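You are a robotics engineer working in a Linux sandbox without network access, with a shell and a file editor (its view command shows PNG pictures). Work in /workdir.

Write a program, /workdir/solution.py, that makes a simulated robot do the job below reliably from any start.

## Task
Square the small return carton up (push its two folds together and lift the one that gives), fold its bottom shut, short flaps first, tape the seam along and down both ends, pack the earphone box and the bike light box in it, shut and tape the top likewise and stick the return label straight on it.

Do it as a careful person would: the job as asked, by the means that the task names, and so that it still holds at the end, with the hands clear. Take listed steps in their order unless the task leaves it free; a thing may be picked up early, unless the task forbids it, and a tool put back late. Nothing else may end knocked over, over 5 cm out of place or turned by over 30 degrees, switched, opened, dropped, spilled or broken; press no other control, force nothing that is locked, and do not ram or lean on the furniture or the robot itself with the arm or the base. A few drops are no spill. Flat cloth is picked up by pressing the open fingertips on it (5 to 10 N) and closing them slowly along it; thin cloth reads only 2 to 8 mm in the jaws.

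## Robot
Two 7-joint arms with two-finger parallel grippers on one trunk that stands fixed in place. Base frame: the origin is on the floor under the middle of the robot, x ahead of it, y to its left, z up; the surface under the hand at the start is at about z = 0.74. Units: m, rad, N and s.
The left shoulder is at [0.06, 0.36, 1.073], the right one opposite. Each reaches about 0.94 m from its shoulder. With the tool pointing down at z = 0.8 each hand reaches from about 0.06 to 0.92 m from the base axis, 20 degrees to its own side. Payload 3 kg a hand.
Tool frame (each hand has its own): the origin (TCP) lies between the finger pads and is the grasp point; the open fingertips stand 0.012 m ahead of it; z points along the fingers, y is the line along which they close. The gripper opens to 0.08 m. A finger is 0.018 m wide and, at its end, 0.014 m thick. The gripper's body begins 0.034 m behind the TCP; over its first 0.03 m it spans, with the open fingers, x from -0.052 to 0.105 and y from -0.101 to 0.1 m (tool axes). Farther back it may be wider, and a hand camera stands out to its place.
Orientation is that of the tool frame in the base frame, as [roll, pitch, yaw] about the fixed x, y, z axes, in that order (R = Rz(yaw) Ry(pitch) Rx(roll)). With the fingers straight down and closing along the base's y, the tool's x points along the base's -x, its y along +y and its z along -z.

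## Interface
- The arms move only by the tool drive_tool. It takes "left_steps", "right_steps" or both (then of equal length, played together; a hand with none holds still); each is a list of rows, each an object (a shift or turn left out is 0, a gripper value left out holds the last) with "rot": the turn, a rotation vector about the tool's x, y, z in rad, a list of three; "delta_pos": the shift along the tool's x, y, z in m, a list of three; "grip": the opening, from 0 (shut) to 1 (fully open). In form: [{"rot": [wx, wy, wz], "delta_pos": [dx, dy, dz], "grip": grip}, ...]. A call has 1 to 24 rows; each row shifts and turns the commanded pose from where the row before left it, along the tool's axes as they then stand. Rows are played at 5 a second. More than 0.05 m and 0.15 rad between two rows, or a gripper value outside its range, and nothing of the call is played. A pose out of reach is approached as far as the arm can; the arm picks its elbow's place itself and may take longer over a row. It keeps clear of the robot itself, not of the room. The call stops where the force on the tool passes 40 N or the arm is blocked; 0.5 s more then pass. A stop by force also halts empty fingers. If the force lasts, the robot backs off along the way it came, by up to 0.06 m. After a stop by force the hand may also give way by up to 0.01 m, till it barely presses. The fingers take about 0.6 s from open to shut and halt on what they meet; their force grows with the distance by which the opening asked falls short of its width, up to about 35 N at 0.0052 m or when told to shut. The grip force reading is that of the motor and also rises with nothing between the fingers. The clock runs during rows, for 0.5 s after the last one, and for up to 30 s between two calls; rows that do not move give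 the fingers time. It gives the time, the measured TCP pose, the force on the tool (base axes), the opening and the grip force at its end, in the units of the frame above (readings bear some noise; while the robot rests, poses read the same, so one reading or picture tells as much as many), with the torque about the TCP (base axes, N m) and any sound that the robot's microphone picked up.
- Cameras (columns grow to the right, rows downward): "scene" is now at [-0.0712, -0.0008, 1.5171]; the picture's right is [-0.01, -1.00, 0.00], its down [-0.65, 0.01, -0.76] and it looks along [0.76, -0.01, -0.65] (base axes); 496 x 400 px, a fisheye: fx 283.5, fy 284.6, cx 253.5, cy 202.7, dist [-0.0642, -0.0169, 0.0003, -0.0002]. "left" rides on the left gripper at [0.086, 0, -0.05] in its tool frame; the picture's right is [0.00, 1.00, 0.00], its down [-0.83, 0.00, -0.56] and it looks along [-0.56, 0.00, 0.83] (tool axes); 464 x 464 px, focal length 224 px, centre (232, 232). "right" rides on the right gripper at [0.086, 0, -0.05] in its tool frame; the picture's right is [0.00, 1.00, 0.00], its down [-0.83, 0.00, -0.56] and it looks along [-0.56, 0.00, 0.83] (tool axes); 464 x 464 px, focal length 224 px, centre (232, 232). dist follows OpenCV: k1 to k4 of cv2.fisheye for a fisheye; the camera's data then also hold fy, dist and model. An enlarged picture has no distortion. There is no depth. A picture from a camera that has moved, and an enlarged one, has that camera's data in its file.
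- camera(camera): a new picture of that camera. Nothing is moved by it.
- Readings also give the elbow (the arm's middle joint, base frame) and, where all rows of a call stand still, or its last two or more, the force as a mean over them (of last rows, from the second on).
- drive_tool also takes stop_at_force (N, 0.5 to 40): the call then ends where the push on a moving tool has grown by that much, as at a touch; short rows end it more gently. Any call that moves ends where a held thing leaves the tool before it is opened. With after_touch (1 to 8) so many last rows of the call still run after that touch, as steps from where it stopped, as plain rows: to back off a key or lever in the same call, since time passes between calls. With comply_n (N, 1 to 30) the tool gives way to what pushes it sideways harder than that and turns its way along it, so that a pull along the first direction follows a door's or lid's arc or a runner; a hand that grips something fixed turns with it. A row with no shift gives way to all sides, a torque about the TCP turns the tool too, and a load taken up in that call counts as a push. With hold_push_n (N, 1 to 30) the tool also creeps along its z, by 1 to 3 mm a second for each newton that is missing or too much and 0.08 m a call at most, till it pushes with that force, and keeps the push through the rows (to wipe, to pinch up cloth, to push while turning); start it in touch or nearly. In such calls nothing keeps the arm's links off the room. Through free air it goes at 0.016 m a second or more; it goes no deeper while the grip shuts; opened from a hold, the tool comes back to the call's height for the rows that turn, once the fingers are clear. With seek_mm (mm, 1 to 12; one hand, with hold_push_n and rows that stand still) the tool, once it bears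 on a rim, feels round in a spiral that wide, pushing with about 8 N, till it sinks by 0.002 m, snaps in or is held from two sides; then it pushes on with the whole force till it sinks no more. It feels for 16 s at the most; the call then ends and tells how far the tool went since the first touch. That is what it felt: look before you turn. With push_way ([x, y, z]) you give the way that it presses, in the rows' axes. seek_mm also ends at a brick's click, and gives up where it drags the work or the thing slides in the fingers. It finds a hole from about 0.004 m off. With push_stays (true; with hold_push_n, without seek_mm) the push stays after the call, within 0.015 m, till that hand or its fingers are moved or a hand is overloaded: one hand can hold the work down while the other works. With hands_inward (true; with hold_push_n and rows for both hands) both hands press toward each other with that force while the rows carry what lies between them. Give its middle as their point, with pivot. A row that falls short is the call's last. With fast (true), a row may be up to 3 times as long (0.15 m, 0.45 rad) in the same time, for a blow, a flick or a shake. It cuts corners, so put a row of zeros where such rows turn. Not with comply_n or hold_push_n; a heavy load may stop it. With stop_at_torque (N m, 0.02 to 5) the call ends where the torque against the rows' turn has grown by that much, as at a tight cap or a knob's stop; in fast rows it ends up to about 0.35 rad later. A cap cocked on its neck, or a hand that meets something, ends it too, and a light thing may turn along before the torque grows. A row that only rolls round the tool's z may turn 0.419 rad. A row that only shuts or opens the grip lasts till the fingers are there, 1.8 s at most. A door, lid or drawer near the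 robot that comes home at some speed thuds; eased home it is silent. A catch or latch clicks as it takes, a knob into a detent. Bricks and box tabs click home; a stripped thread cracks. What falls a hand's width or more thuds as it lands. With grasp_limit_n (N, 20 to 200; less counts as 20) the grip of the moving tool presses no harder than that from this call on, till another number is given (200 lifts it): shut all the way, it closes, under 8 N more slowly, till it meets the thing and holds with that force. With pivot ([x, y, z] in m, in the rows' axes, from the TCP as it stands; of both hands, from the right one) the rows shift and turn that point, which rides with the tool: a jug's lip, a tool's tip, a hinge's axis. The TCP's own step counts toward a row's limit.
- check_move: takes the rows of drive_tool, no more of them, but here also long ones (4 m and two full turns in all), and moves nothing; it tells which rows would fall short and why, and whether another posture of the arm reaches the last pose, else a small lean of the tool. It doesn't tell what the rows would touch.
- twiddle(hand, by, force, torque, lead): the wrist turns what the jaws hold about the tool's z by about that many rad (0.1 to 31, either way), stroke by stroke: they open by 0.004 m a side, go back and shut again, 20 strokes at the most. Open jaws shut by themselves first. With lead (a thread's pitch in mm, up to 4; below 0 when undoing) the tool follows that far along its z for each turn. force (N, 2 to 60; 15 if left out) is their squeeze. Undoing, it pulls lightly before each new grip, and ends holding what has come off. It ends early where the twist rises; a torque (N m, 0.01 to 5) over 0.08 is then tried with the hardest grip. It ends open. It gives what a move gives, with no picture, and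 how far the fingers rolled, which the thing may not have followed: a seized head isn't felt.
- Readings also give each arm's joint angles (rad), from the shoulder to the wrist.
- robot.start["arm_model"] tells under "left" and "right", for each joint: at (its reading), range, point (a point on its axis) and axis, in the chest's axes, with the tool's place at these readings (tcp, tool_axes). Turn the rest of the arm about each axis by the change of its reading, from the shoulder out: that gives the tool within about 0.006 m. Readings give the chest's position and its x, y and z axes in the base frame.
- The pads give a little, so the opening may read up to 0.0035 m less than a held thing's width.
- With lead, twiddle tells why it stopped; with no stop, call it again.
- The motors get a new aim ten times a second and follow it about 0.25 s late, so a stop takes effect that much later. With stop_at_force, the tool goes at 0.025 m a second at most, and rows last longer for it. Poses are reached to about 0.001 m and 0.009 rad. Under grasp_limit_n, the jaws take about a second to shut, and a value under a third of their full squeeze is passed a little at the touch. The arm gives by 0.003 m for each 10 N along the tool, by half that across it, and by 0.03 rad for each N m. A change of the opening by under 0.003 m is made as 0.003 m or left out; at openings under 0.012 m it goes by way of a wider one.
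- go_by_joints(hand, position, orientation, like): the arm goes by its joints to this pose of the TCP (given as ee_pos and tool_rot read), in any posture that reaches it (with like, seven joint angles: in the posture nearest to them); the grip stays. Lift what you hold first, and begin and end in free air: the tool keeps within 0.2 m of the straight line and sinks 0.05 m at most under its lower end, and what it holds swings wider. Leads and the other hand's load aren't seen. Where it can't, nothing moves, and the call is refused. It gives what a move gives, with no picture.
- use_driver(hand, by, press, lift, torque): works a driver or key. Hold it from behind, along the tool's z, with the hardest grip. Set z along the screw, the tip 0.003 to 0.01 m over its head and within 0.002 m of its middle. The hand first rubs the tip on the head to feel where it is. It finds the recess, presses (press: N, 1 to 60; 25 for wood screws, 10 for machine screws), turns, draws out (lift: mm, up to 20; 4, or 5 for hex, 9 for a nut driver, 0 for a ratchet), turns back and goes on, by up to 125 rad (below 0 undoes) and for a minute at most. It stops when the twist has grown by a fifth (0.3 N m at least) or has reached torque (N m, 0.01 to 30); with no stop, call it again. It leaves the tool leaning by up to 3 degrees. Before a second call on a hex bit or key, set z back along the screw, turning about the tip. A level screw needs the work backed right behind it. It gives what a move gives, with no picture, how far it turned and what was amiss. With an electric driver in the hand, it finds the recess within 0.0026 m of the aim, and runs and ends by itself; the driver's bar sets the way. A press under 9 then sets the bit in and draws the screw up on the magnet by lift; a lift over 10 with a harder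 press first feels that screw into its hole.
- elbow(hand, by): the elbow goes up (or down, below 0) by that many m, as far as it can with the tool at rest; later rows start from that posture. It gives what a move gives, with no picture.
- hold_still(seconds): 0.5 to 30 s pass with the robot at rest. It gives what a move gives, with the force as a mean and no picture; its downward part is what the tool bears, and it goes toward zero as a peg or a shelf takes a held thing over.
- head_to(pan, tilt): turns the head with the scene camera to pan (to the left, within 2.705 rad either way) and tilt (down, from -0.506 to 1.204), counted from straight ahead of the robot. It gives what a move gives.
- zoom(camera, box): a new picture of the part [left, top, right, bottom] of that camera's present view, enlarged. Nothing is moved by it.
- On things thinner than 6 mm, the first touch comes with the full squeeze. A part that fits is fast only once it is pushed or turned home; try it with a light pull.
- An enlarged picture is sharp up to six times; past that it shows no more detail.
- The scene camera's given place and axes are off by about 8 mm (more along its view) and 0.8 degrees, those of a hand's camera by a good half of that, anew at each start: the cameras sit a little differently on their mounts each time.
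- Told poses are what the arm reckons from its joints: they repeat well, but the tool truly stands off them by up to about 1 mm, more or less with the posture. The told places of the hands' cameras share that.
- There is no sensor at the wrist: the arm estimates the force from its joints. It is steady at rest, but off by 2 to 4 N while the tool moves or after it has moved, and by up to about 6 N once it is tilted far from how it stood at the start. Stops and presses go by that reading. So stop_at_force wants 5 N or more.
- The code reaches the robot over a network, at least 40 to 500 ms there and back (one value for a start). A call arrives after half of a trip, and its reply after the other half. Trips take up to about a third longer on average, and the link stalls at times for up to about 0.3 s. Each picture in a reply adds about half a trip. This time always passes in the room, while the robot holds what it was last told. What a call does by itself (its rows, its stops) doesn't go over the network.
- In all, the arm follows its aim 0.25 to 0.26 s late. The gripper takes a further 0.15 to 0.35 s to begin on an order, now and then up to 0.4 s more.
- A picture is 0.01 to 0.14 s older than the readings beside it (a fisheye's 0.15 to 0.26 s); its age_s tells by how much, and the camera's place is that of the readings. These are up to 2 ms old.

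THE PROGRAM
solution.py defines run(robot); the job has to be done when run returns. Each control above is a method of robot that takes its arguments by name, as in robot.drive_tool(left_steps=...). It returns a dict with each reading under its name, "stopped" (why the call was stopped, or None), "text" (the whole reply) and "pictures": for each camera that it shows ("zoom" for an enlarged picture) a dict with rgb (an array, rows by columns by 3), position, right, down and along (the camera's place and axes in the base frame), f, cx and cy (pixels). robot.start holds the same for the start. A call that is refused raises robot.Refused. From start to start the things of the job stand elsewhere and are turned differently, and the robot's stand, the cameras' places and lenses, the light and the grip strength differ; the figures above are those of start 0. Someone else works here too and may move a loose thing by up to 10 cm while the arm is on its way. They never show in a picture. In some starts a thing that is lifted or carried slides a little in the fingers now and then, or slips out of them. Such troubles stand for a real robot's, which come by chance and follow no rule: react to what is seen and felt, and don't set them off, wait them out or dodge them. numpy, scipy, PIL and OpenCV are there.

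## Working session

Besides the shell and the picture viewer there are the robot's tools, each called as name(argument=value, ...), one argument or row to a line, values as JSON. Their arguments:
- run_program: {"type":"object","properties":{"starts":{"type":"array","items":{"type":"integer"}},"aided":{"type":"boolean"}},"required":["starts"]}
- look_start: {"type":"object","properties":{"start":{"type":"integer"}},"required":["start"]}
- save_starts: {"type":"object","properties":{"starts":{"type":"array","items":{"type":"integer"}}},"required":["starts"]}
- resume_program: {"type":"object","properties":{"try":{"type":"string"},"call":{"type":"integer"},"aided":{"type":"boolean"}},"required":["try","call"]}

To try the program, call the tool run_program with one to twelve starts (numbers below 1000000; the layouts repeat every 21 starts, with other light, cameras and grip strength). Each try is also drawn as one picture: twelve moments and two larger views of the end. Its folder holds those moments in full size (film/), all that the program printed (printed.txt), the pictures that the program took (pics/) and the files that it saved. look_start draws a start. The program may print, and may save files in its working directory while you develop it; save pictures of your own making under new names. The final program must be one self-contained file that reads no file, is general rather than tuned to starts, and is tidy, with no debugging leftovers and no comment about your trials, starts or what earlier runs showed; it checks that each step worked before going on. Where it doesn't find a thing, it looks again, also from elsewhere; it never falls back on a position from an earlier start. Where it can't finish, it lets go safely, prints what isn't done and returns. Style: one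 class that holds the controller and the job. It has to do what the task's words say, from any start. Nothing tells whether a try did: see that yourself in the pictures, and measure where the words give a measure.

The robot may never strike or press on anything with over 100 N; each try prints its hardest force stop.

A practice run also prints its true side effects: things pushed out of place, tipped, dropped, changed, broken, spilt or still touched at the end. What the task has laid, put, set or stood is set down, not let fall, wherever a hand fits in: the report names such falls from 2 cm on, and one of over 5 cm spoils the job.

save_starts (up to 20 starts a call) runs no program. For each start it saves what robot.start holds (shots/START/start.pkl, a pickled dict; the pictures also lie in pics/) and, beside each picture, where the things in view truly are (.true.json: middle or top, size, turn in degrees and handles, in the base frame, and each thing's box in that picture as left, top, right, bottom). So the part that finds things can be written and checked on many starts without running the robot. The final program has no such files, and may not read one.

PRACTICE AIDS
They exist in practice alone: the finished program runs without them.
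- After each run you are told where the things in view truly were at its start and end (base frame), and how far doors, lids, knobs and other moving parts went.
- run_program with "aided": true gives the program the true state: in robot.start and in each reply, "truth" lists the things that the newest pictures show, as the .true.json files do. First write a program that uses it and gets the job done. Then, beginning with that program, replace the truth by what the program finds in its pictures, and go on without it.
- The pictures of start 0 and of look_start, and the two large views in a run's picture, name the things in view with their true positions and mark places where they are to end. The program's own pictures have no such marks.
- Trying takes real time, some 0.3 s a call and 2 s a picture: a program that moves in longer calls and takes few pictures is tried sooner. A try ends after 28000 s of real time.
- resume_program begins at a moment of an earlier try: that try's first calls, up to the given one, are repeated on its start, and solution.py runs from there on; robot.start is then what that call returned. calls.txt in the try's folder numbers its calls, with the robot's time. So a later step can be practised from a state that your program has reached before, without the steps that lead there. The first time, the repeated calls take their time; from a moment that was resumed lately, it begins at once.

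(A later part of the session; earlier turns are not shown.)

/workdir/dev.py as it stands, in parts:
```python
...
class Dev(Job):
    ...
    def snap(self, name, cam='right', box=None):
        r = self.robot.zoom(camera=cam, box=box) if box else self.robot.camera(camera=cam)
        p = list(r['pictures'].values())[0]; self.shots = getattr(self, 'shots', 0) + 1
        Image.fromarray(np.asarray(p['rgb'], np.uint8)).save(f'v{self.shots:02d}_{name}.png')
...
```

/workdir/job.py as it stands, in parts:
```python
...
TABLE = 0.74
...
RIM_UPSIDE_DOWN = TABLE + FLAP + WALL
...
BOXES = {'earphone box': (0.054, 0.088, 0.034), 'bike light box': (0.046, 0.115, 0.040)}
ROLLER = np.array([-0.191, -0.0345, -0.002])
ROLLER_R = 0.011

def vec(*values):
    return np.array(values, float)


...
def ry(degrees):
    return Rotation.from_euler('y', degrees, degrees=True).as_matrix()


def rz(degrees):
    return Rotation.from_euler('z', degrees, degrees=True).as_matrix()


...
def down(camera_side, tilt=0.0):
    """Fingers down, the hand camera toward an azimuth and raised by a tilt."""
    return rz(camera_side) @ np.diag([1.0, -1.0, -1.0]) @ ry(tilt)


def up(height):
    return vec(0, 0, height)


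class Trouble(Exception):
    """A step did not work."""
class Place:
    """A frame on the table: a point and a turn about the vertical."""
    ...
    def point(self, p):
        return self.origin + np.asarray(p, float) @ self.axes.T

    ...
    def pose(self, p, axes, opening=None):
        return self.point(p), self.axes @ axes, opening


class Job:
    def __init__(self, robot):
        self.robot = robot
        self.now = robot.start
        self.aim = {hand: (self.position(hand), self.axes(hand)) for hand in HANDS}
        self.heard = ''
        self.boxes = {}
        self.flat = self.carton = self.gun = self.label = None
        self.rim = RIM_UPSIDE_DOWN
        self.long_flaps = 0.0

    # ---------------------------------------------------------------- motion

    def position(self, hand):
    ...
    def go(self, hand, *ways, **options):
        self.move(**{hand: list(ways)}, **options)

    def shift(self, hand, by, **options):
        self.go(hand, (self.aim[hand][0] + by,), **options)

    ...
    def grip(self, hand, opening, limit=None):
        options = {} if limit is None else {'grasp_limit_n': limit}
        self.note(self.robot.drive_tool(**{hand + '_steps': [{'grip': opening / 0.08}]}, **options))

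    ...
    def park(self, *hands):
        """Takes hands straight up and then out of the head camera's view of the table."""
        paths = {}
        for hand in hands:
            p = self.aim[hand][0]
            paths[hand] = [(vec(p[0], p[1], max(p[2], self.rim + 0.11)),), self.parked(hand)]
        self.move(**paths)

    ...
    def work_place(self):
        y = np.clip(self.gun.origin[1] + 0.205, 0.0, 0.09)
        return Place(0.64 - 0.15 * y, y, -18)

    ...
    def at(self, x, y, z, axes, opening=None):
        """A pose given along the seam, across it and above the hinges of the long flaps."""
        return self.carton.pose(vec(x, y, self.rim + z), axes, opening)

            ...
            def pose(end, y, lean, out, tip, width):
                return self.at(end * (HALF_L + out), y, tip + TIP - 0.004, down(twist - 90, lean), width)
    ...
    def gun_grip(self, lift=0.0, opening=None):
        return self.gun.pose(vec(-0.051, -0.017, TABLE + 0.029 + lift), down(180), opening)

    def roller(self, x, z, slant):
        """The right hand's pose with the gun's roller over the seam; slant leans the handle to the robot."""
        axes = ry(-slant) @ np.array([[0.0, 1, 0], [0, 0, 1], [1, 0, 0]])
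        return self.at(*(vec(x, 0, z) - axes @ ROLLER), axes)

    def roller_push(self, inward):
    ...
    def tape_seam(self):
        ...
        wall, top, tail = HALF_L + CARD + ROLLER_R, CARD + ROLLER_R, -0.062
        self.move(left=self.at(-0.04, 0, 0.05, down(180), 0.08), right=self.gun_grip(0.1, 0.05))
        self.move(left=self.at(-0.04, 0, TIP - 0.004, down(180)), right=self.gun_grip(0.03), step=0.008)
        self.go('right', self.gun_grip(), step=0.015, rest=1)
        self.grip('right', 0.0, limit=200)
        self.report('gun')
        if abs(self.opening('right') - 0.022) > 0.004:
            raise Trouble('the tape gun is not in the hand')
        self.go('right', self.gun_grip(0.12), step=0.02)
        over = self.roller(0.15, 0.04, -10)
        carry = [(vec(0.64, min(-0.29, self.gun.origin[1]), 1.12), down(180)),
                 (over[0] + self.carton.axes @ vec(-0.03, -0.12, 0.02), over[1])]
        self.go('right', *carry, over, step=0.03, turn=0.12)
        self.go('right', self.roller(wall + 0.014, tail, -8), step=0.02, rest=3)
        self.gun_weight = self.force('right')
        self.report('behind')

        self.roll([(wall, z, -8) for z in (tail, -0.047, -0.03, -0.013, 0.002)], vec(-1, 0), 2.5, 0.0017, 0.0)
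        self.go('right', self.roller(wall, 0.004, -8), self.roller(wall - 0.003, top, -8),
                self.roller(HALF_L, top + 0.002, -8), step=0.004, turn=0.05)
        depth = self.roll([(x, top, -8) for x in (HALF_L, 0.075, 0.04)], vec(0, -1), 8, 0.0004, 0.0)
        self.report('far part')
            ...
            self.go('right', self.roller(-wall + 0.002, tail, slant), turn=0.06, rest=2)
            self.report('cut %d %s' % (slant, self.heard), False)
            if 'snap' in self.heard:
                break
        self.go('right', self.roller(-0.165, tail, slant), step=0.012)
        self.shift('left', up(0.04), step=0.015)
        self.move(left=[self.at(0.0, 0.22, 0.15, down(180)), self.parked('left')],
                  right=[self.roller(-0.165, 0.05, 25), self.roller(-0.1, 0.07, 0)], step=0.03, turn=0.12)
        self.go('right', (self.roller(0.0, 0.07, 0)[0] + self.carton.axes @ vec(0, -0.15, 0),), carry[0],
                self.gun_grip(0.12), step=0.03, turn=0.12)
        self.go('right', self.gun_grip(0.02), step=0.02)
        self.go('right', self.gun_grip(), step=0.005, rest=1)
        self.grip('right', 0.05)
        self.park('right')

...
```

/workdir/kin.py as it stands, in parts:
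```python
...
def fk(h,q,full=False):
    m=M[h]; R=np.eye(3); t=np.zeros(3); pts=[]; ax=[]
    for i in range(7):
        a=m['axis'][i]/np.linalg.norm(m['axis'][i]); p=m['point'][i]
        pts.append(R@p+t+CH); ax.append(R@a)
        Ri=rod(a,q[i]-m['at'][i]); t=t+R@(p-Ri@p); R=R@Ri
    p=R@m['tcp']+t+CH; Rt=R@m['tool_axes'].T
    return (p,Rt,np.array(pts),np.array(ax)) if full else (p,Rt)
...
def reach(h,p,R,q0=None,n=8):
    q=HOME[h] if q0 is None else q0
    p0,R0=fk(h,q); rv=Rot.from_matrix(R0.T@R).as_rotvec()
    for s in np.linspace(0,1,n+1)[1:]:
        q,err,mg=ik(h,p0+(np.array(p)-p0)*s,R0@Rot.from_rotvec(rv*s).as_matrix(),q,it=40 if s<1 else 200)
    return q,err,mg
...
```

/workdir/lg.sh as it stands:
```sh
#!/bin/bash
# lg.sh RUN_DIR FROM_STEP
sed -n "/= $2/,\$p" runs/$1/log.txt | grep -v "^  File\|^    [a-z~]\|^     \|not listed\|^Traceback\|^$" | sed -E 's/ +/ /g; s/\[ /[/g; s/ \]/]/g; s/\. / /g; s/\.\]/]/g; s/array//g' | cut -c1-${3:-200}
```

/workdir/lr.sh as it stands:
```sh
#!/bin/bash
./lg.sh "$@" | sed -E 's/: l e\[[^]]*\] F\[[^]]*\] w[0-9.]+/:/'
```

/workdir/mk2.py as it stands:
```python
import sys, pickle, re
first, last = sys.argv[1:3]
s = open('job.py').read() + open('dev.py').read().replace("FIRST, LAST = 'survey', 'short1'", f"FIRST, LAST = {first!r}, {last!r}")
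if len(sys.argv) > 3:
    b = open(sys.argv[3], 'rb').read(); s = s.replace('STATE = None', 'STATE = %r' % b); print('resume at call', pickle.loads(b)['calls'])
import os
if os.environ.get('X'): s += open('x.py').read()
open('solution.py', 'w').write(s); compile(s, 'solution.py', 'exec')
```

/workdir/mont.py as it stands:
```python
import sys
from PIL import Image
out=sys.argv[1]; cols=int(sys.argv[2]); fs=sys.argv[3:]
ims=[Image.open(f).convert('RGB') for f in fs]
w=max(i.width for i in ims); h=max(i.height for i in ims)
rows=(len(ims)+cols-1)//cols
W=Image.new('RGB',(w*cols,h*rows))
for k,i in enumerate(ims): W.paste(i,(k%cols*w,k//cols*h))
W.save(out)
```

View /workdir/tmp/m.png

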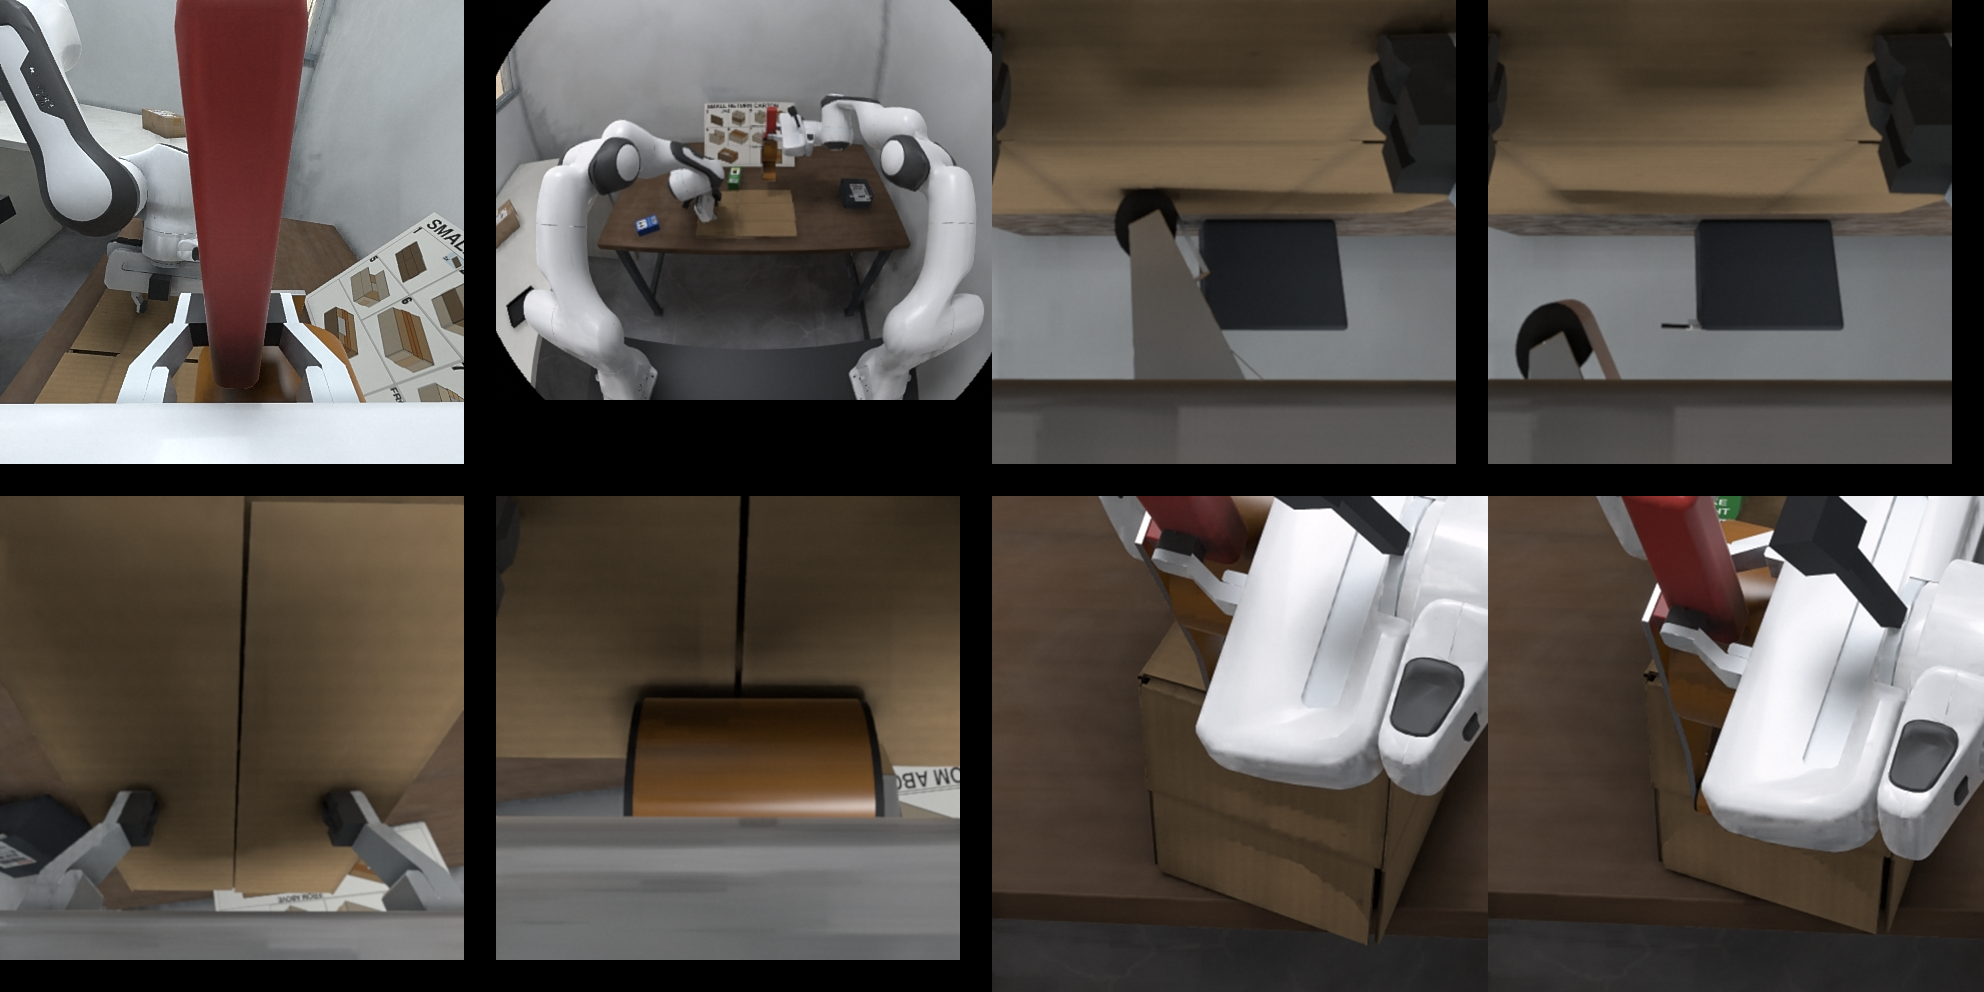

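```bash
cd /workdir && python3 - <<'E'
import re
s=open('job.py').read()
s=s.replace('''    def roller(self, x, z, slant):
        """The right hand's pose with the gun's roller over the seam; slant leans the handle to the robot."""
        axes = ry(-slant) @ np.array([[0.0, 1, 0], [0, 0, 1], [1, 0, 0]])
        return self.at(*(vec(x, 0, z) - axes @ ROLLER), axes)
''','''    def gun_raising(self):
        """Poses that turn the gun nearly upright while its head, too heavy for the grip, slides on the table."""
        start = self.gun.point(GUN_GRIP + down(180) @ ROLLER) * vec(1, 1, 0)
        spin = Rotation.from_matrix(UPRIGHT @ down(180).T).as_rotvec(degrees=True) / 120
        poses = []
        for turn, share in zip((2, 6, 12, 20, 30, 40, 50, 60, 70, 80, 88), (0, 0.15, 0.3, 0.45, 0.6, 0.7, 0.8, 0.9, 1, 1, 1)):
            axes = rz(self.gun.yaw * (1 - share)) @ Rotation.from_rotvec(spin * turn, degrees=True).as_matrix() @ down(180)
            lean = np.hypot(*axes[:2, 2])
            height = max(-0.029 * axes[2, 2] + 0.006 * lean, -0.025 * axes[2, 2] + ROLLER_R * lean)
            poses.append((start + vec((0.68 - start[0]) * share, 0, TABLE + height + 0.001) - axes @ ROLLER, axes))
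        return poses

    def roller(self, x, z, slant):
        """The right hand's pose with the gun's roller over the seam; slant leans the handle to the robot."""
        axes = ry(-slant) @ UPRIGHT @ self.gun_turn.T
        return self.at(*(vec(x, 0, z) - axes @ self.roller_in_hand), axes)
''')
s=s.replace('''ROLLER = np.array([-0.191, -0.0345, -0.002])
''','''GUN_GRIP = np.array([-0.051, -0.017, TABLE + 0.029])
UPRIGHT = np.array([[0.0, 1, 0], [0, 0, 1], [1, 0, 0]])
ROLLER = np.array([-0.191, -0.0345, 0.0])
''')
s=s.replace("self.gun.pose(vec(-0.051, -0.017, TABLE + 0.029 + lift), down(180), opening)","self.gun.pose(GUN_GRIP + up(lift), down(180), opening)")
s=s.replace("        self.long_flaps = 0.0\n\n    # ---","        self.long_flaps = 0.0\n        self.gun_turn, self.roller_in_hand, self.gun_weight = np.eye(3), ROLLER, np.zeros(3)\n\n    # ---",1)
open('job.py','w').write(s)
E
cat > tmp/k5.py <<'E'
import sys; sys.path.insert(0,'/workdir')
import kin, numpy as np, job, json, glob
from job import *
np.set_printoptions(precision=3,suppress=True,linewidth=200)
class J(Job):
    def __init__(s): s.gun_turn,s.roller_in_hand=np.eye(3),ROLLER; s.rim=RIM_UPSIDE_DOWN
for gx,gy,yaw in [(.7,-.13,0),(.88,-.13,10),(.88,-.35,-10),(.7,-.35,10),(.72,-.26,0)]:
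    j=J(); j.gun=Place(gx,gy,yaw); j.carton=j.work_place()
    q,e,m=kin.reach('right',*j.gun_grip()[:2]); print(gx,gy,'grip',round(e,4),round(m,2))
    P=j.gun_raising(); over=j.roller(0.15,0.04,-8)
    for p in P[1::2]+P[-1:]+[(P[-1][0]+up(.2),P[-1][1]),over[:2]]:
        q,e,m=kin.reach('right',p[0],p[1],q,3); pts=kin.fk('right',q,True)[2]
        print('  ',p[0],'err',round(e,4),'mg',round(m,2),q,'elbow',pts[3],'wrist',pts[5])
E
python3 tmp/k5.py
```

```text
0.7 -0.13 grip 0.0 1.02
   [ 0.628 -0.136  0.784] err 0.0 mg 1.08 [0.242 0.65  0.124 1.938 0.007 0.592 0.396] elbow [ 0.306 -0.289  1.275] wrist [ 0.557 -0.178  0.994]
   [ 0.592 -0.115  0.818] err 0.0 mg 1.03 [0.138 0.558 0.25  2.006 0.216 0.697 0.387] elbow [ 0.29  -0.308  1.299] wrist [ 0.543 -0.177  1.029]
   [ 0.582 -0.096  0.865] err 0.0 mg 1.06 [0.003 0.516 0.359 1.976 0.489 0.887 0.394] elbow [ 0.283 -0.33   1.31 ] wrist [ 0.559 -0.194  1.066]
   [ 0.592 -0.095  0.905] err 0.0 mg 1.11 [-0.118  0.522  0.414  1.924  0.725  1.063  0.437] elbow [ 0.285 -0.353  1.309] wrist [ 0.583 -0.231  1.083]
   [ 0.623 -0.11   0.933] err 0.0 mg 1.14 [-0.226  0.59   0.435  1.839  0.923  1.214  0.521] elbow [ 0.3   -0.379  1.294] wrist [ 0.613 -0.282  1.078]
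   [ 0.643 -0.12   0.941] err 0.0 mg 1.09 [-0.265  0.638  0.439  1.788  0.993  1.265  0.567] elbow [ 0.309 -0.391  1.282] wrist [ 0.627 -0.304  1.069]
   [ 0.643 -0.12   1.141] err 0.0 mg 1.23 [-0.327  0.351  0.485  1.716  1.035  1.47   0.848] elbow [ 0.24  -0.381  1.345] wrist [ 0.616 -0.315  1.25 ]
   [0.829 0.01  1.136] err 0.0 mg 0.86 [-0.033  0.815  0.555  1.216  1.511  0.801  1.215] elbow [ 0.339 -0.326  1.239] wrist [ 0.692 -0.163  1.178]
0.88 -0.13 grip 0.0 0.35
   [ 0.782 -0.139  0.784] err 0.0 mg 0.65 [ 0.232  1.075  0.08   1.119 -0.002  1.     0.185] elbow [ 0.367 -0.281  1.151] wrist [ 0.711 -0.174  0.995]
   [ 0.689 -0.107  0.818] err 0.0 mg 0.93 [0.191 0.797 0.168 1.548 0.166 0.939 0.317] elbow [ 0.335 -0.293  1.236] wrist [ 0.645 -0.168  1.03 ]
   [ 0.634 -0.079  0.865] err 0.0 mg 1.07 [0.088 0.657 0.28  1.716 0.437 1.013 0.413] elbow [ 0.313 -0.315  1.275] wrist [ 0.616 -0.179  1.065]
   [ 0.609 -0.072  0.905] err 0.0 mg 1.15 [-0.035  0.578  0.364  1.822  0.722  1.089  0.467] elbow [ 0.298 -0.339  1.295] wrist [ 0.601 -0.21   1.082]
   [ 0.623 -0.085  0.933] err 0.0 mg 1.13 [-0.155  0.594  0.404  1.822  0.961  1.197  0.529] elbow [ 0.302 -0.365  1.292] wrist [ 0.612 -0.257  1.078]
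   [ 0.643 -0.095  0.941] err 0.0 mg 1.09 [-0.195  0.639  0.409  1.775  1.034  1.247  0.572] elbow [ 0.311 -0.376  1.281] wrist [ 0.627 -0.279  1.069]
   [ 0.643 -0.095  1.141] err 0.0 mg 1.22 [-0.251  0.354  0.448  1.707  1.06   1.44   0.859] elbow [ 0.242 -0.37   1.344] wrist [ 0.615 -0.29   1.249]
   [0.829 0.01  1.136] err 0.0 mg 0.86 [-0.009  0.805  0.511  1.215  1.54   0.818  1.214] elbow [ 0.338 -0.322  1.24 ] wrist [ 0.692 -0.163  1.178]
0.88 -0.35 grip 0.0 0.61
   [ 0.78  -0.352  0.784] err 0.0 mg 0.79 [ 0.007  0.938 -0.012  1.374  0.104  0.882  0.14 ] elbow [ 0.364 -0.359  1.193] wrist [ 0.703 -0.361  0.995]
   [ 0.692 -0.341  0.818] err 0.0 mg 1.05 [-0.079  0.682  0.065  1.734  0.244  0.907  0.106] elbow [ 0.323 -0.375  1.266] wrist [ 0.64  -0.375  1.034]
   [ 0.638 -0.332  0.865] err 0.0 mg 1.18 [-0.192  0.552  0.125  1.841  0.437  1.131  0.127] elbow [ 0.293 -0.395  1.299] wrist [ 0.616 -0.408  1.075]
   [ 0.61  -0.337  0.905] err 0.0 mg 1.19 [-0.296  0.517  0.142  1.845  0.606  1.375  0.199] elbow [ 0.281 -0.415  1.307] wrist [ 0.608 -0.457  1.094]
   [ 0.623 -0.354  0.933] err 0.0 mg 1.13 [-0.39   0.601  0.143  1.724  0.77   1.598  0.352] elbow [ 0.292 -0.443  1.288] wrist [ 0.621 -0.518  1.087]
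   [ 0.643 -0.364  0.941] err 0.0 mg 1.06 [-0.424  0.673  0.148  1.631  0.843  1.673  0.443] elbow [ 0.303 -0.456  1.269] wrist [ 0.633 -0.543  1.076]
   [ 0.643 -0.364  1.141] err 0.0 mg 1.22 [-0.467  0.431  0.173  1.526  0.918  1.903  0.709] elbow [ 0.25  -0.44   1.326] wrist [ 0.62  -0.553  1.26 ]
   [ 0.84  -0.065  1.136] err 0.0 mg 0.85 [-0.047  0.744  0.366  1.272  1.59   0.982  1.224] elbow [ 0.332 -0.343  1.253] wrist [ 0.702 -0.238  1.178]
0.7 -0.35 grip 0.0 1.01
   [ 0.629 -0.359  0.784] err 0.0 mg 0.96 [ 0.007  0.569 -0.011  2.075  0.11   0.568 -0.185] elbow [ 0.3   -0.359  1.295] wrist [ 0.555 -0.362  0.997]
   [ 0.59  -0.327  0.818] err 0.0 mg 0.91 [-0.027  0.46   0.045  2.126  0.265  0.774 -0.088] elbow [ 0.274 -0.362  1.32 ] wrist [ 0.547 -0.353  1.037]
   [ 0.58  -0.299  0.865] err 0.0 mg 0.99 [-0.096  0.425  0.084  2.046  0.467  1.081  0.04 ] elbow [ 0.265 -0.373  1.327] wrist [ 0.569 -0.37   1.078]
   [ 0.591 -0.292  0.905] err 0.0 mg 1.1 [-0.179  0.46   0.094  1.933  0.66   1.339  0.185] elbow [ 0.272 -0.39   1.32 ] wrist [ 0.593 -0.411  1.095]
   [ 0.623 -0.305  0.933] err 0.0 mg 1.16 [-0.272  0.567  0.096  1.778  0.847  1.551  0.358] elbow [ 0.292 -0.417  1.295] wrist [ 0.621 -0.469  1.087]
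   [ 0.643 -0.315  0.941] err 0.0 mg 1.09 [-0.311  0.633  0.1    1.695  0.92   1.624  0.441] elbow [ 0.304 -0.43   1.279] wrist [ 0.634 -0.494  1.076]
   [ 0.643 -0.315  1.141] err 0.0 mg 1.28 [-0.347  0.381  0.116  1.6    0.973  1.842  0.716] elbow [ 0.245 -0.417  1.336] wrist [ 0.62  -0.505  1.259]
   [ 0.84  -0.065  1.136] err 0.0 mg 0.85 [-0.     0.733  0.292  1.273  1.633  1.01   1.226] elbow [ 0.33  -0.336  1.255] wrist [ 0.702 -0.238  1.177]
0.72 -0.26 grip 0.0 1.05
   [ 0.645 -0.266  0.784] err 0.0 mg 1.04 [0.097 0.612 0.052 1.999 0.073 0.582 0.139] elbow [ 0.307 -0.331  1.284] wrist [ 0.569 -0.286  0.995]
   [ 0.603 -0.245  0.818] err 0.0 mg 0.96 [0.011 0.498 0.149 2.078 0.259 0.734 0.144] elbow [ 0.282 -0.345  1.312] wrist [ 0.554 -0.286  1.034]
   [ 0.588 -0.226  0.865] err 0.0 mg 1.0 [-0.093  0.448  0.216  2.036  0.491  0.997  0.189] elbow [ 0.27  -0.362  1.323] wrist [ 0.569 -0.308  1.073]
   [ 0.594 -0.225  0.905] err 0.0 mg 1.08 [-0.191  0.462  0.237  1.958  0.69   1.233  0.279] elbow [ 0.272 -0.381  1.32 ] wrist [ 0.59  -0.351  1.091]
   [ 0.623 -0.24   0.933] err 0.0 mg 1.18 [-0.286  0.552  0.239  1.831  0.868  1.43   0.414] elbow [ 0.29  -0.407  1.3  ] wrist [ 0.618 -0.407  1.084]
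   [ 0.643 -0.25   0.941] err 0.0 mg 1.12 [-0.322  0.612  0.241  1.76   0.937  1.494  0.485] elbow [ 0.301 -0.42   1.286] wrist [ 0.631 -0.431  1.074]
   [ 0.643 -0.25   1.141] err 0.0 mg 1.32 [-0.368  0.345  0.267  1.673  0.99   1.713  0.759] elbow [ 0.237 -0.405  1.343] wrist [ 0.619 -0.442  1.256]
   [ 0.84  -0.065  1.136] err 0.0 mg 0.85 [-0.065  0.749  0.394  1.272  1.573  0.971  1.224] elbow [ 0.332 -0.346  1.253] wrist [ 0.702 -0.238  1.178]
```

```bash
cd /workdir && python3 - <<'E'
s=open('job.py').read()
a=s.index("        self.go('right', self.gun_grip(0.12), step=0.02)\n        over")
b=s.index("        self.go('right', self.roller(wall + 0.014, tail, -8), step=0.02, rest=3)")
s=s[:a]+'''        raising = self.gun_raising()
        self.go('right', *raising[:5], step=0.02, turn=0.1, rest=1)
        self.report('raising')
        self.go('right', *raising[5:], step=0.02, turn=0.1, rest=1)
        self.report('raised')
        over = self.roller(0.15, 0.04, -8)
        beside = over[0] + self.carton.axes @ vec(-0.03, -0.16, 0), over[1]
        self.shift('right', up(0.03), step=0.015)
        self.go('right', (raising[-1][0] + up(0.12),), beside, over, step=0.03, turn=0.12)
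        self.report('over')
'''+s[b:]
a=s.index("        self.go('right', (self.roller(0.0, 0.07, 0)[0]")
b=s.index("        self.grip('right', 0.05)\n        self.park('right')")
s=s[:a]+'''        self.go('right', (self.roller(-0.03, 0.07, 0)[0] + self.carton.axes @ vec(0, -0.15, 0),),
                (raising[-1][0] + up(0.12), raising[-1][1]), (raising[-1][0] + up(0.02),), step=0.03, turn=0.12)
        self.go('right', *raising[::-1], self.gun_grip(), step=0.02, turn=0.1, rest=1)
        self.report('gun back')
'''+s[b:]
open('job.py','w').write(s)
E
cat > x.py <<'E'

class X(Dev):
    def find_gun(self): pass
    def report(self, what, look=True):
        super().report(what, look)
        if what in ('gun','raising','raised','over','behind','far part','top','near end','gun back') or what.startswith('cut'): self.snap(what.replace(' ','_')[:8])
        if what in ('far part','top','near end') or what.startswith('cut'): self.snap('s', 'scene', [160, 90, 360, 290])
        if what in ('steadied','top','near end'): self.snap('l', 'left')
def run(robot): X(robot).run()
E
X=1 python3 mk2.py tape1 tape1 runs/046_start4/after_long1.pkl
```

```text
resume at call 124
```

resume_program(
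  try="046_start4",
  call=124,
  aided=true,
)

```text
start 4: the program ran to its end; ended at 268 s after 42 calls; force stops 0; side effects: rt carton back bottom is still touched; rt carton front bottom is still touched; rt gun is still touched; picture: runs/049_start4/film.png
truly, at the start (base frame, m): small return carton middle [0.655, 0.216, 0.742], turned -69.0 degrees; earphone box middle [0.607, 0.414, 0.757], turned -32.0 degrees; small return carton inside top [0.615, 0.2, 0.818], turned -69.0 degrees; bike light box middle [0.798, 0.469, 0.76], turned -116.0 degrees; return label middle [0.718, -0.36, 0.815], turned -64.0 degrees; small return carton back bottom flap middle [0.629, 0.045, 0.751], turned to 0.0 degrees (shut 90.0, open 0.0); small return carton right bottom flap middle [0.646, 0.013, 0.744], turned to -0.0 degrees (shut 90.0, open 0.0); small return carton back wall middle [0.709, 0.076, 0.751], turned to 178.0 degrees (shut 90.0, open 0.0); red tape gun middle [0.738, -0.129, 0.769], turned -5.0 degrees; small return carton front bottom flap middle [0.574, 0.184, 0.742], turned to 0.0 degrees (shut 90.0, open 0.0); small return carton left bottom flap middle [0.565, 0.218, 0.748], turned to 0.0 degrees (shut 90.0, open 0.0); small return carton left wall middle [0.642, 0.248, 0.748], turned to 2.0 degrees (shut 90.0, open 0.0); small return carton back top flap middle [0.79, 0.108, 0.751], turned to 0.0 degrees (shut 90.0, open 0.0); label feeder middle [0.748, -0.346, 0.777], turned -64.0 degrees; small return carton left top flap middle [0.719, 0.278, 0.748], turned to 0.0 degrees (shut 90.0, open 0.0)
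truly, at the end (base frame, m): small return carton middle [0.659, 0.149, 0.864], turned 163.0 degrees; earphone box middle [0.63, 0.52, 0.757], turned 0.0 degrees; small return carton inside top [0.636, 0.076, 0.906], turned 163.0 degrees; bike light box middle [0.76, 0.521, 0.76], turned 180.0 degrees; return label middle [0.718, -0.36, 0.815], turned -64.0 degrees; small return carton right bottom flap middle [0.562, 0.098, 0.908], turned to 89.7 degrees (shut 90.0, open 0.0); small return carton back bottom flap middle [0.619, 0.041, 0.912], turned to 90.0 degrees (shut 90.0, open 0.0); small return carton front bottom flap middle [0.647, 0.113, 0.912], turned to 90.0 degrees (shut 90.0, open 0.0); red tape gun middle [0.808, 0.026, 0.976], turned 178.0 degrees; small return carton right wall middle [0.526, 0.11, 0.864], turned to 87.8 degrees (shut 90.0, open 0.0); small return carton back wall middle [0.607, 0.004, 0.864], turned to 92.2 degrees (shut 90.0, open 0.0); small return carton left bottom flap middle [0.704, 0.056, 0.908], turned to 89.7 degrees (shut 90.0, open 0.0); small return carton left wall middle [0.74, 0.043, 0.864], turned to 87.9 degrees (shut 90.0, open 0.0); small return carton right top flap middle [0.526, 0.11, 0.782], turned to 0.0 degrees (shut 90.0, open 0.0); small return carton back top flap middle [0.608, 0.005, 0.778], turned to 0.5 degrees (shut 90.0, open 0.0); small return carton front top flap middle [0.658, 0.148, 0.778], turned to 1.0 degrees (shut 90.0, open 0.0)
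truly, parts that move: small return carton back bottom flap turns from 90 (shut) to 0 (open) degrees: 0 at the start, 0 to 90 on the way, 90 at the end; small return carton right bottom flap turns from 90 (shut) to 0 (open) degrees: -0 at the start, -0 to 89.7 on the way, 89.7 at the end; small return carton back wall turns from 90 (shut) to 0 (open) degrees: 178 at the start, 92.1 to 178 on the way, 92.2 at the end; small return carton front bottom flap turns from 90 (shut) to 0 (open) degrees: 0 at the start, 0 to 90 on the way, 90 at the end; small return carton left bottom flap turns from 90 (shut) to 0 (open) degrees: 0 at the start, 0 to 89.7 on the way, 89.7 at the end; small return carton left wall turns from 90 (shut) to 0 (open) degrees: 2 at the start, 2 to 87.9 on the way, 87.9 at the end; small return carton back top flap turns from 90 (shut) to 0 (open) degrees: 0 at the start, 0 to 0.6 on the way, 0.5 at the end; small return carton left top flap turns from 90 (shut) to 0 (open) degrees: 0 at the start, 0 to 0 on the way, -0 at the end
FAILED in tape1 Trouble('the tape does not take')
```

```bash
cd /workdir && ./lg.sh 049_start4 tape1; python3 mont.py tmp/m.png 3 runs/049_start4/v0*.png
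```

```text
===== tape1 call 125 clock 212.6
carton [0.6328 0.0765 0] -17.5 moved [-1.2 -1.4]
[220 #130] gun: l e[2.1 -1.8 5.9] F[-2 -0 14] w78.0 r e[0 1.6 -0.6] F[2 -2 0] w22.1 T[-0.34 0.03 -0.18] | bb=90 fb=90 lb=89.7 lw=87.8 rb=89.7 | d[-0.1 0] 0.0 in[0.636, 0.076, 0.906]
[223 #133] raising: l e[2.2 -1.8 5.9] F[-2 -0 14] w78.0 r e[-0.2 1.1 0.3] F[1 -3 -3] w22.1 T[-0.19 0.03 -0.02] | bb=90 fb=90 lb=89.7 lw=87.8 rb=89.7 | d[-0.1 0] 0.0 in[0.636, 0.076, 0.906]
[227 #136] raised: l e[2.3 -1.9 5.9] F[-2 -0 14] w78.0 r e[-1 1.5 0.2] F[1 -3 -4] w22.1 T[0.02 0.21 0.01] | bb=90 fb=90 lb=89.7 lw=87.8 rb=89.7 | d[-0.1 0] 0.0 in[0.636, 0.076, 0.906]
[232 #140] over: l e[2.3 -1.9 5.9] F[-2 -1 14] w78.0 r e[-0.9 1.1 0.7] F[-1 -4 -4] w22.1 T[-0.05 0.01 -0.01] | bb=90 fb=90 lb=89.7 lw=87.8 rb=89.7 | d[-0.1 0] 0.0 in[0.636, 0.076, 0.906]
[235 #143] behind: l e[2.3 -1.9 5.9] F[-2 -0 14] w78.0 r e[-0.9 1.8 -0] F[1 -2 -3] w22.1 T[0.14 -0.12 -0.02] | bb=90 fb=90 lb=89.7 lw=87.8 rb=89.7 | d[-0.1 0] 0.0 in[0.636, 0.076, 0.906]
[237 #146] press 0.0000 0.6: l e[2.3 -1.9 5.9] F[-2 -0 14] w78.0 r e[-0.5 2.1 0.5] F[1 -2 -3] w22.1 T[0.08 0.01 -0.34]
[238 #147] press 0.0026 2.9: l e[2.3 -1.9 5.9] F[-2 -0 14] w78.0 r e[-0.1 1.7 0.7] F[4 -3 -4] w22.1 T[0.18 0.2 -0.53]
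[240 #148] roll [0.124 -0.047 -8] 0.0026 2.8 : l e[2.3 -1.9 5.9] F[-2 -0 14] w78.0 r e[-0.3 1.7 0.9] F[4 -2 -4] w22.1 T[0.02 0.11 -0.56]
[245 #151] roll [0.124 -0.047 -8] 0.0046 2.0 : l e[2.3 -1.9 5.9] F[-2 -0 14] w78.3 r e[-0.6 1.3 0.1] F[3 -2 -4] w22.1 T[-0.1 0.06 -0.64]
[250 #154] roll [0.124 -0.047 -8] 0.0066 1.4 : l e[2.3 -1.9 5.9] F[-2 -0 14] w78.3 r e[0.3 1 0.1] F[2 -3 -5] w22.4 T[-0.05 0.04 -0.54]
[255 #157] roll [0.124 -0.047 -8] 0.0086 2.1 : l e[2.3 -1.9 5.9] F[-2 -0 14] w78.3 r e[-0.3 0.7 -0.4] F[3 -1 -5] w22.4 T[0.02 0.14 -0.59]
[260 #160] roll [0.124 -0.047 -8] 0.0106 2.4 : l e[2.3 -1.9 5.9] F[-2 -0 14] w78.3 r e[-1.1 0.6 0.3] F[3 -3 -4] w22.6 T[-0.01 0.09 -0.6]
[265 #163] roll [0.124 -0.047 -8] 0.0126 3.6 : l e[2.3 -1.9 5.9] F[-2 -0 14] w78.3 r e[-1.8 1.4 0.2] F[4 -2 -4] w22.9 T[0.2 -0.02 -0.62]
<run_path>.Trouble: the tape does not take
[268 #165] failed: l e[2.3 -1.9 5.9] F[-2 -0 14] w78.3 r e[-2.1 1.8 -0.1] F[6 -2 -3] w23.1 T[0.14 -0.13 -0.8] | bb=90 fb=90 lb=89.7 lw=87.9 rb=89.7 | d[-0.1 0] 0.0 in[0.636, 0.076, 0.906]
```

View /workdir/tmp/m.png

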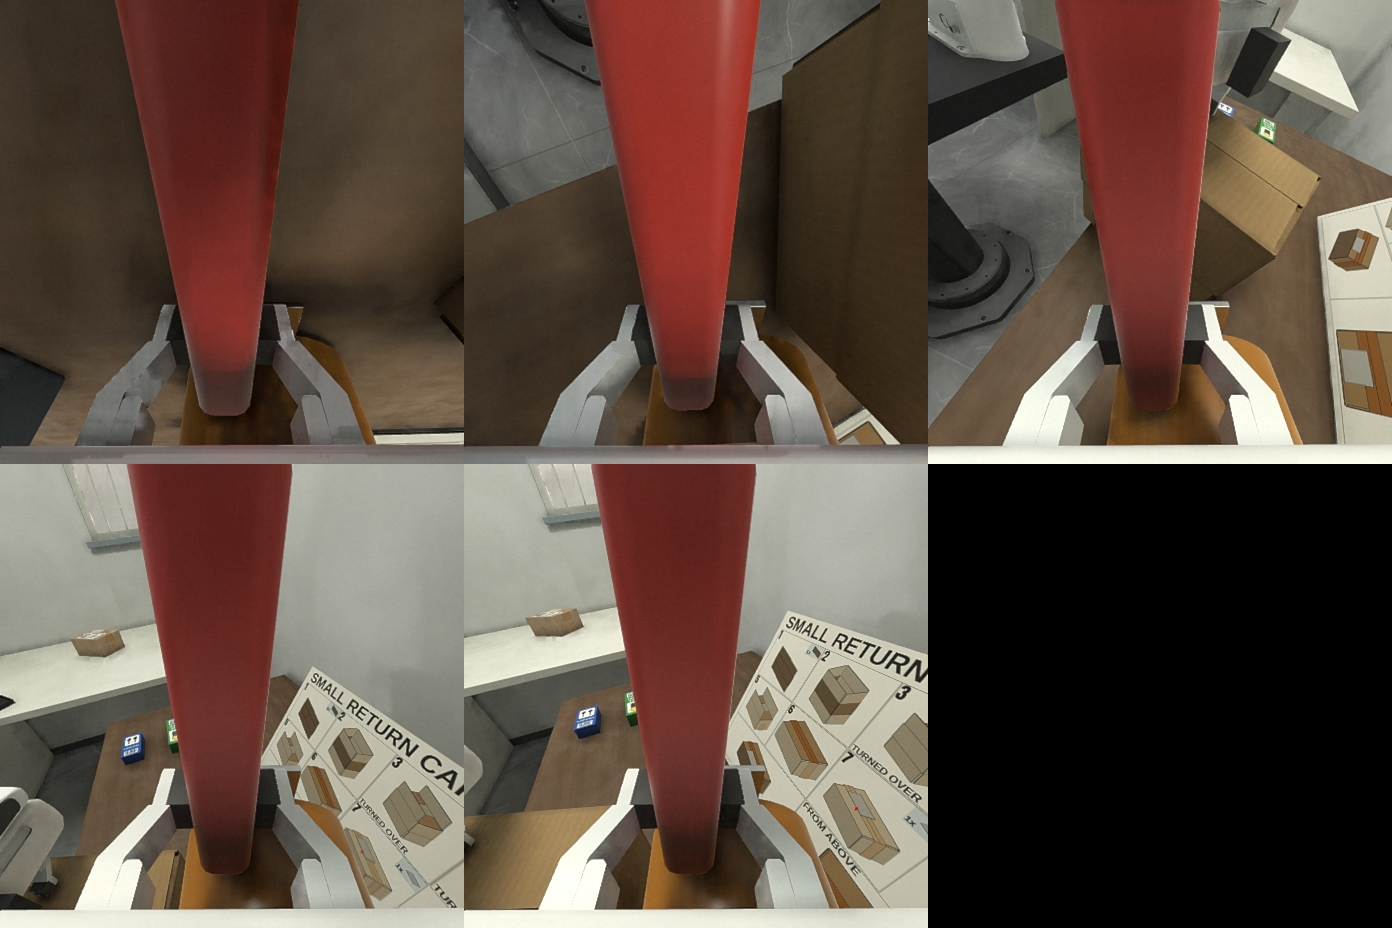

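```bash
cd /workdir && ./lr.sh 046_start3 tape1 | head -50; grep -n "def tape_seam" -A32 runs/046_start3/solution.py | grep -n "roll(" ; cat runs/035_start3/printed.txt | head -60
```

```text
===== tape1 call 129 clock 223.6
carton [0.64 -0.0002 0] -19.2 moved [-2.2 -0.5]
[232 #135] gun: r e[0.8 1.4 0.2] F[-1 2 2] w21.8 | bb=89.7 fb=90 lb=89.7 lw=87.5 rb=89.7 | d[-0.4 -0.3] 0.0 in[0.643, -0.002, 0.906]
[244 #140] behind: r e[-0.9 1 0.7] F[1 -2 -5] w21.8 | bb=90 fb=90 lb=89.7 lw=87.4 rb=89.7 | d[-0.1 -1.1] 0.0 in[0.643, -0.002, 0.906]
[247 #142] press 0.0000 0.2: r e[-0.4 1.4 0.9] F[2 -4 -5] w21.8
[248 #143] press 0.0045 3.7: r e[0.8 0.3 1.6] F[5 -3 -6] w21.8
[250 #144] press 0.0083 5.2: r e[1.9 -0.4 1.8] F[7 -2 -5] w21.8
[252 #145] roll (0.1245, -0.04, -22) 0.0083 3.8 heard: rip: r e[2.1 -0.7 0.7] F[5 -2 -8] w22.2
[254 #146] roll (0.1245, -0.02, -22) 0.0106 5.3 heard: rip: r e[2.5 -0.7 1.7] F[7 -4 -7] w22.2
[256 #147] roll (0.1245, 0.002, -22) 0.0116 5.0 heard: rip: r e[2.5 -1.1 0.6] F[6 -4 -6] w22.2
[262 #149] press -0.0020 -1.3: r e[0 -0 0.9] F[0 -2 -7] w21.8
[264 #150] press 0.0013 1.1: r e[-0.2 0 1.3] F[1 -3 -4] w21.8
[265 #151] press 0.0038 6.9: r e[-0.2 0.2 3.5] F[3 -4 2] w21.8
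[266 #152] press 0.0045 9.5: r e[0 -0 4.1] F[5 -4 4] w21.8
[269 #153] roll (0.075, 0.014499999999999999, -10) 0.0045 7.9 heard: rip: r e[-0.6 0.8 3.8] F[4 -3 3] w21.8
[272 #154] roll (0.04, 0.014499999999999999, -10) 0.0047 8.6 heard: rip: r e[0.4 0.5 3.9] F[2 -3 3] w21.8
[272 #154] far part: r e[0.4 0.5 3.9] F[2 -3 3] w21.8 | bb=90.3 fb=90.3 lb=90 lw=87.5 rb=90 | d[-0.1 -1.1] 0.0 in[0.643, -0.002, 0.906]
[279 #158] press 0.0048 9.6: r e[0.5 1 3.7] F[0 -4 4] w21.8
[283 #159] roll (0.007, 0.014499999999999999, 0) 0.0048 10.7 heard: rip: r e[0.2 0.6 4.2] F[3 -3 5] w21.8
[287 #160] roll (-0.027, 0.014499999999999999, 10) 0.0044 10.7 heard: rip, rip: r e[1 0.2 3.8] F[5 -1 5] w21.8
[290 #161] roll (-0.06, 0.014499999999999999, 10) 0.0041 10.0 heard: rip: r e[1.5 -0.3 3.2] F[3 -4 5] w21.8
 !! 162 stopped in row 4 (left hand): the arm was blocked; the commanded pose is now the measured one
<run_path>.Trouble: stopped in row 4 (left hand): the arm was blocked; the commanded pose is now the measured one
[292 #162] failed: r e[1.2 -0.9 3.2] F[0 -4 -5] w21.8 | bb=90.3 fb=90.3 lb=90 lw=87.4 rb=90 | d[-0.1 -1.3] 0.0 in[0.643, -0.002, 0.906]
20:508-        self.roll([(wall, z, -22) for z in (tail, -0.04, -0.02, 0.002)], vec(-1, 0), 6.5, 0.0017, 0.0)
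23:511-        depth = self.roll([(x, top, -10) for x in (HALF_L, 0.075, 0.04)], vec(0, -1), 9, 0.0004, -0.002)
27:515-        depth = self.roll([(0.04, top, -10), (0.007, top, 0), (-0.027, top, 10), (-0.06, top, 10)], vec(0, -1), 9, 0.0004, depth)
30:518-        self.roll([(-0.06, top, 10), (-0.085, top, 10), (-HALF_L - 0.002, top, 15)], vec(0, -1), 9, 0.0004, depth)
  carton [0.624, -0.007, 0.906] -17.0
[428.8] hold [-0.1517 -0.001   0.0393] F [ 0.9 -2.1 -6.2] Ty 0.11 Fl [-4.2  1.1 13.4] 0.0222
[431.8] top [-0.101  -0.0003  0.0111] F [ 0.7 -3.1 -2.1] Ty -0.17 Fl [-3.3  0.8 13. ] 0.0218
[434.4] edge [-0.1148 -0.0016  0.0093] F [ 2.1 -1.3 -4.2] Ty 0.18 Fl [-3.3  0.7 13.1] 0.0218
[436.7] round [-0.1177 -0.0017  0.0087] F [ 0.8 -2.9 -5.8] Ty 0.1 Fl [-3.2  0.8 13. ] 0.0218
[439.1] round [-0.1204 -0.0004  0.0057] F [ 1.4 -3.8 -6.2] Ty 0.02 Fl [-3.2  0.9 12.9] 0.0218
[441.5] round [-0.1211 -0.0013  0.0024] F [-0.  -4.1 -5.5] Ty 0.28 Fl [-3.3  0.9 12.9] 0.0218
[443.5] down [-0.1209 -0.0013 -0.0158] F [ 1.1 -2.1 -4.1] Ty 0.19 Fl [-3.   0.9 12.9] 0.0218
[445.3] down [-0.1208 -0.0009 -0.0316] F [-0.2 -2.6 -5.4] Ty 0.3 Fl [-2.6  1.  12.8] 0.0218
[447.1] down [-0.1209 -0.0007 -0.0458] F [ 0.7 -3.8 -3.5] Ty 0.15 Fl [-2.9  0.8 13. ] 0.0218
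[448.9] down [-0.121  -0.0016 -0.0614] F [ 0.4 -2.1 -6.1] Ty 0.22 Fl [-2.8  0.9 13. ] 0.0218
  carton [0.625, -0.008, 0.906] -17.0
[452.4] cut [-0.1241 -0.0004 -0.06  ] F [-5.5 -5.4 -2.4] Ty 0.36 Fl [ 0.4  0.2 12. ] 0.0222
  carton [0.626, -0.008, 0.906] -16.0
[466.3] hold [-0.0069 -0.1931  0.0941] F [ 0.8 -2.8 -5.3] Ty -0.14 Fl [-5.3  1.4 12.3] 0.0218
[472.6] behind [ 0.1395 -0.0004 -0.0519] F [-0.1 -2.  -5.1] Ty -0.29 Fl [-2.   0.5 11.4] 0.0218
[472.6]  l [ 0.5979 -0.0007  0.926 ] F[-1.8  1.  11.4] w0.0796 q[ 0.47  0.46  0.13  1.83 -0.08  0.85  0.37] | r [ 0.8691 -0.0757  1.0211] F[-0.6 -1.9 -5.1] w0.0218 q[-0.05  1.03  0.39  1.06  1.49  1.03  1.46]
[474.4] 0.127 [ 0.1264 -0.0004 -0.0524] F [ 1.8 -1.3 -5.1] Ty -0.27 Fl [-1.8  0.5 11.4] 0.0218
[475.6] 0.123 [ 0.1257 -0.0008 -0.0533] F [ 5.5 -2.5 -5.5] Ty -0.58 Fl [-2.2  0.3 11.5] 0.0218
[476.8] 0.119 [ 0.1253 -0.0011 -0.0544] F [ 6.8 -2.  -6.5] Ty -1.07 Fl [-2.3  0.3 11.7] 0.0218
[478.0] 0.115 [ 0.1227 -0.0015 -0.055 ] F [ 8.4 -2.8 -6. ] Ty -1.11 Fl [-3.6  0.4 11.8] 0.0222
[479.2] 0.111 [ 0.1193 -0.0019 -0.0546] F [ 9.1 -1.2 -5.5] Ty -1.36 Fl [-3.7  0.7 11.7] 0.0222
    TEXT 481.0 ['heard: rip']
[481.0] up [ 0.1185 -0.0023 -0.0412] F [ 6.7 -4.3 -7.2] Ty -1.29 Fl [-4.2  0.7 12.1] 0.0226
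    TEXT 482.8 ['heard: rip']
[482.8] up [ 0.1184 -0.0026 -0.0255] F [ 6.6 -3.7 -8.1] Ty -1.18 Fl [-4.2  0.7 12.1] 0.0226
    TEXT 484.6 ['heard: rip']
[484.6] up [ 0.1181 -0.0024 -0.01  ] F [ 7.6 -3.  -6.3] Ty -1.31 Fl [-4.3  0.8 12.1] 0.0226
    TEXT 488.6 ['heard: rip']
[488.6] edge [ 0.1141 -0.0001  0.0084] F [ 4.7 -3.4 -3.2] Ty -0.38 Fl [-3.7  0.5 11.8] 0.0222
[491.2] top [ 0.0974 -0.0016  0.0122] F [13.7 -4.5  9.1] Ty -1.49 Fl [-3.6  0.7 11.8] 0.0242
  carton [0.625, -0.008, 0.906] -16.0
    TEXT 494.6 ['heard: rip']
[494.6] top tilt [ 0.093  -0.0033  0.0018] F [10.1 -3.9 -6.5] Ty -1.59 Fl [-6.9  1.1 12.6] 0.0265
    TEXT 495.8 ['heard: rip']
    TEXT 499.8 ['heard: snap']
```

```bash
cd /workdir && cat > x.py <<'E'

class X(Dev):
    def find_gun(self): pass
    def roll(self, spots, inward, push, give, depth):
        wall=spots[0][0]
        for lam in (-35, 0, 6, 12, 18, 24):
            self.go('right', self.roller(wall+0.012, -0.062, lam), step=0.01, rest=2); self.report('free %d'%lam, False)
            for d in (0.003, 0.007):
                self.go('right', self.roller(wall-d, -0.062, lam), step=0.004, rest=2); self.report('press %d %g'%(lam,d), False)
            self.heard=''
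            self.go('right', self.roller(wall-d, -0.045, lam), step=0.004, rest=2); self.report('roll %d %s'%(lam,self.heard), False)
            if 'rip' in self.heard: break
            self.go('right', self.roller(wall+0.012, -0.045, lam), step=0.01)
        for z in (-0.03,-0.015,0):
            self.heard=''
            self.go('right', self.roller(wall-d, z, lam), step=0.004, rest=2); self.report('roll %d %s'%(lam,self.heard), False)
        self.snap('s', 'scene', [200, 90, 360, 250]); self.snap('r')
        raise Trouble('end')
def run(robot): X(robot).run()
E
X=1 python3 mk2.py tape1 tape1 runs/046_start4/after_long1.pkl
```

```text
resume at call 124
```

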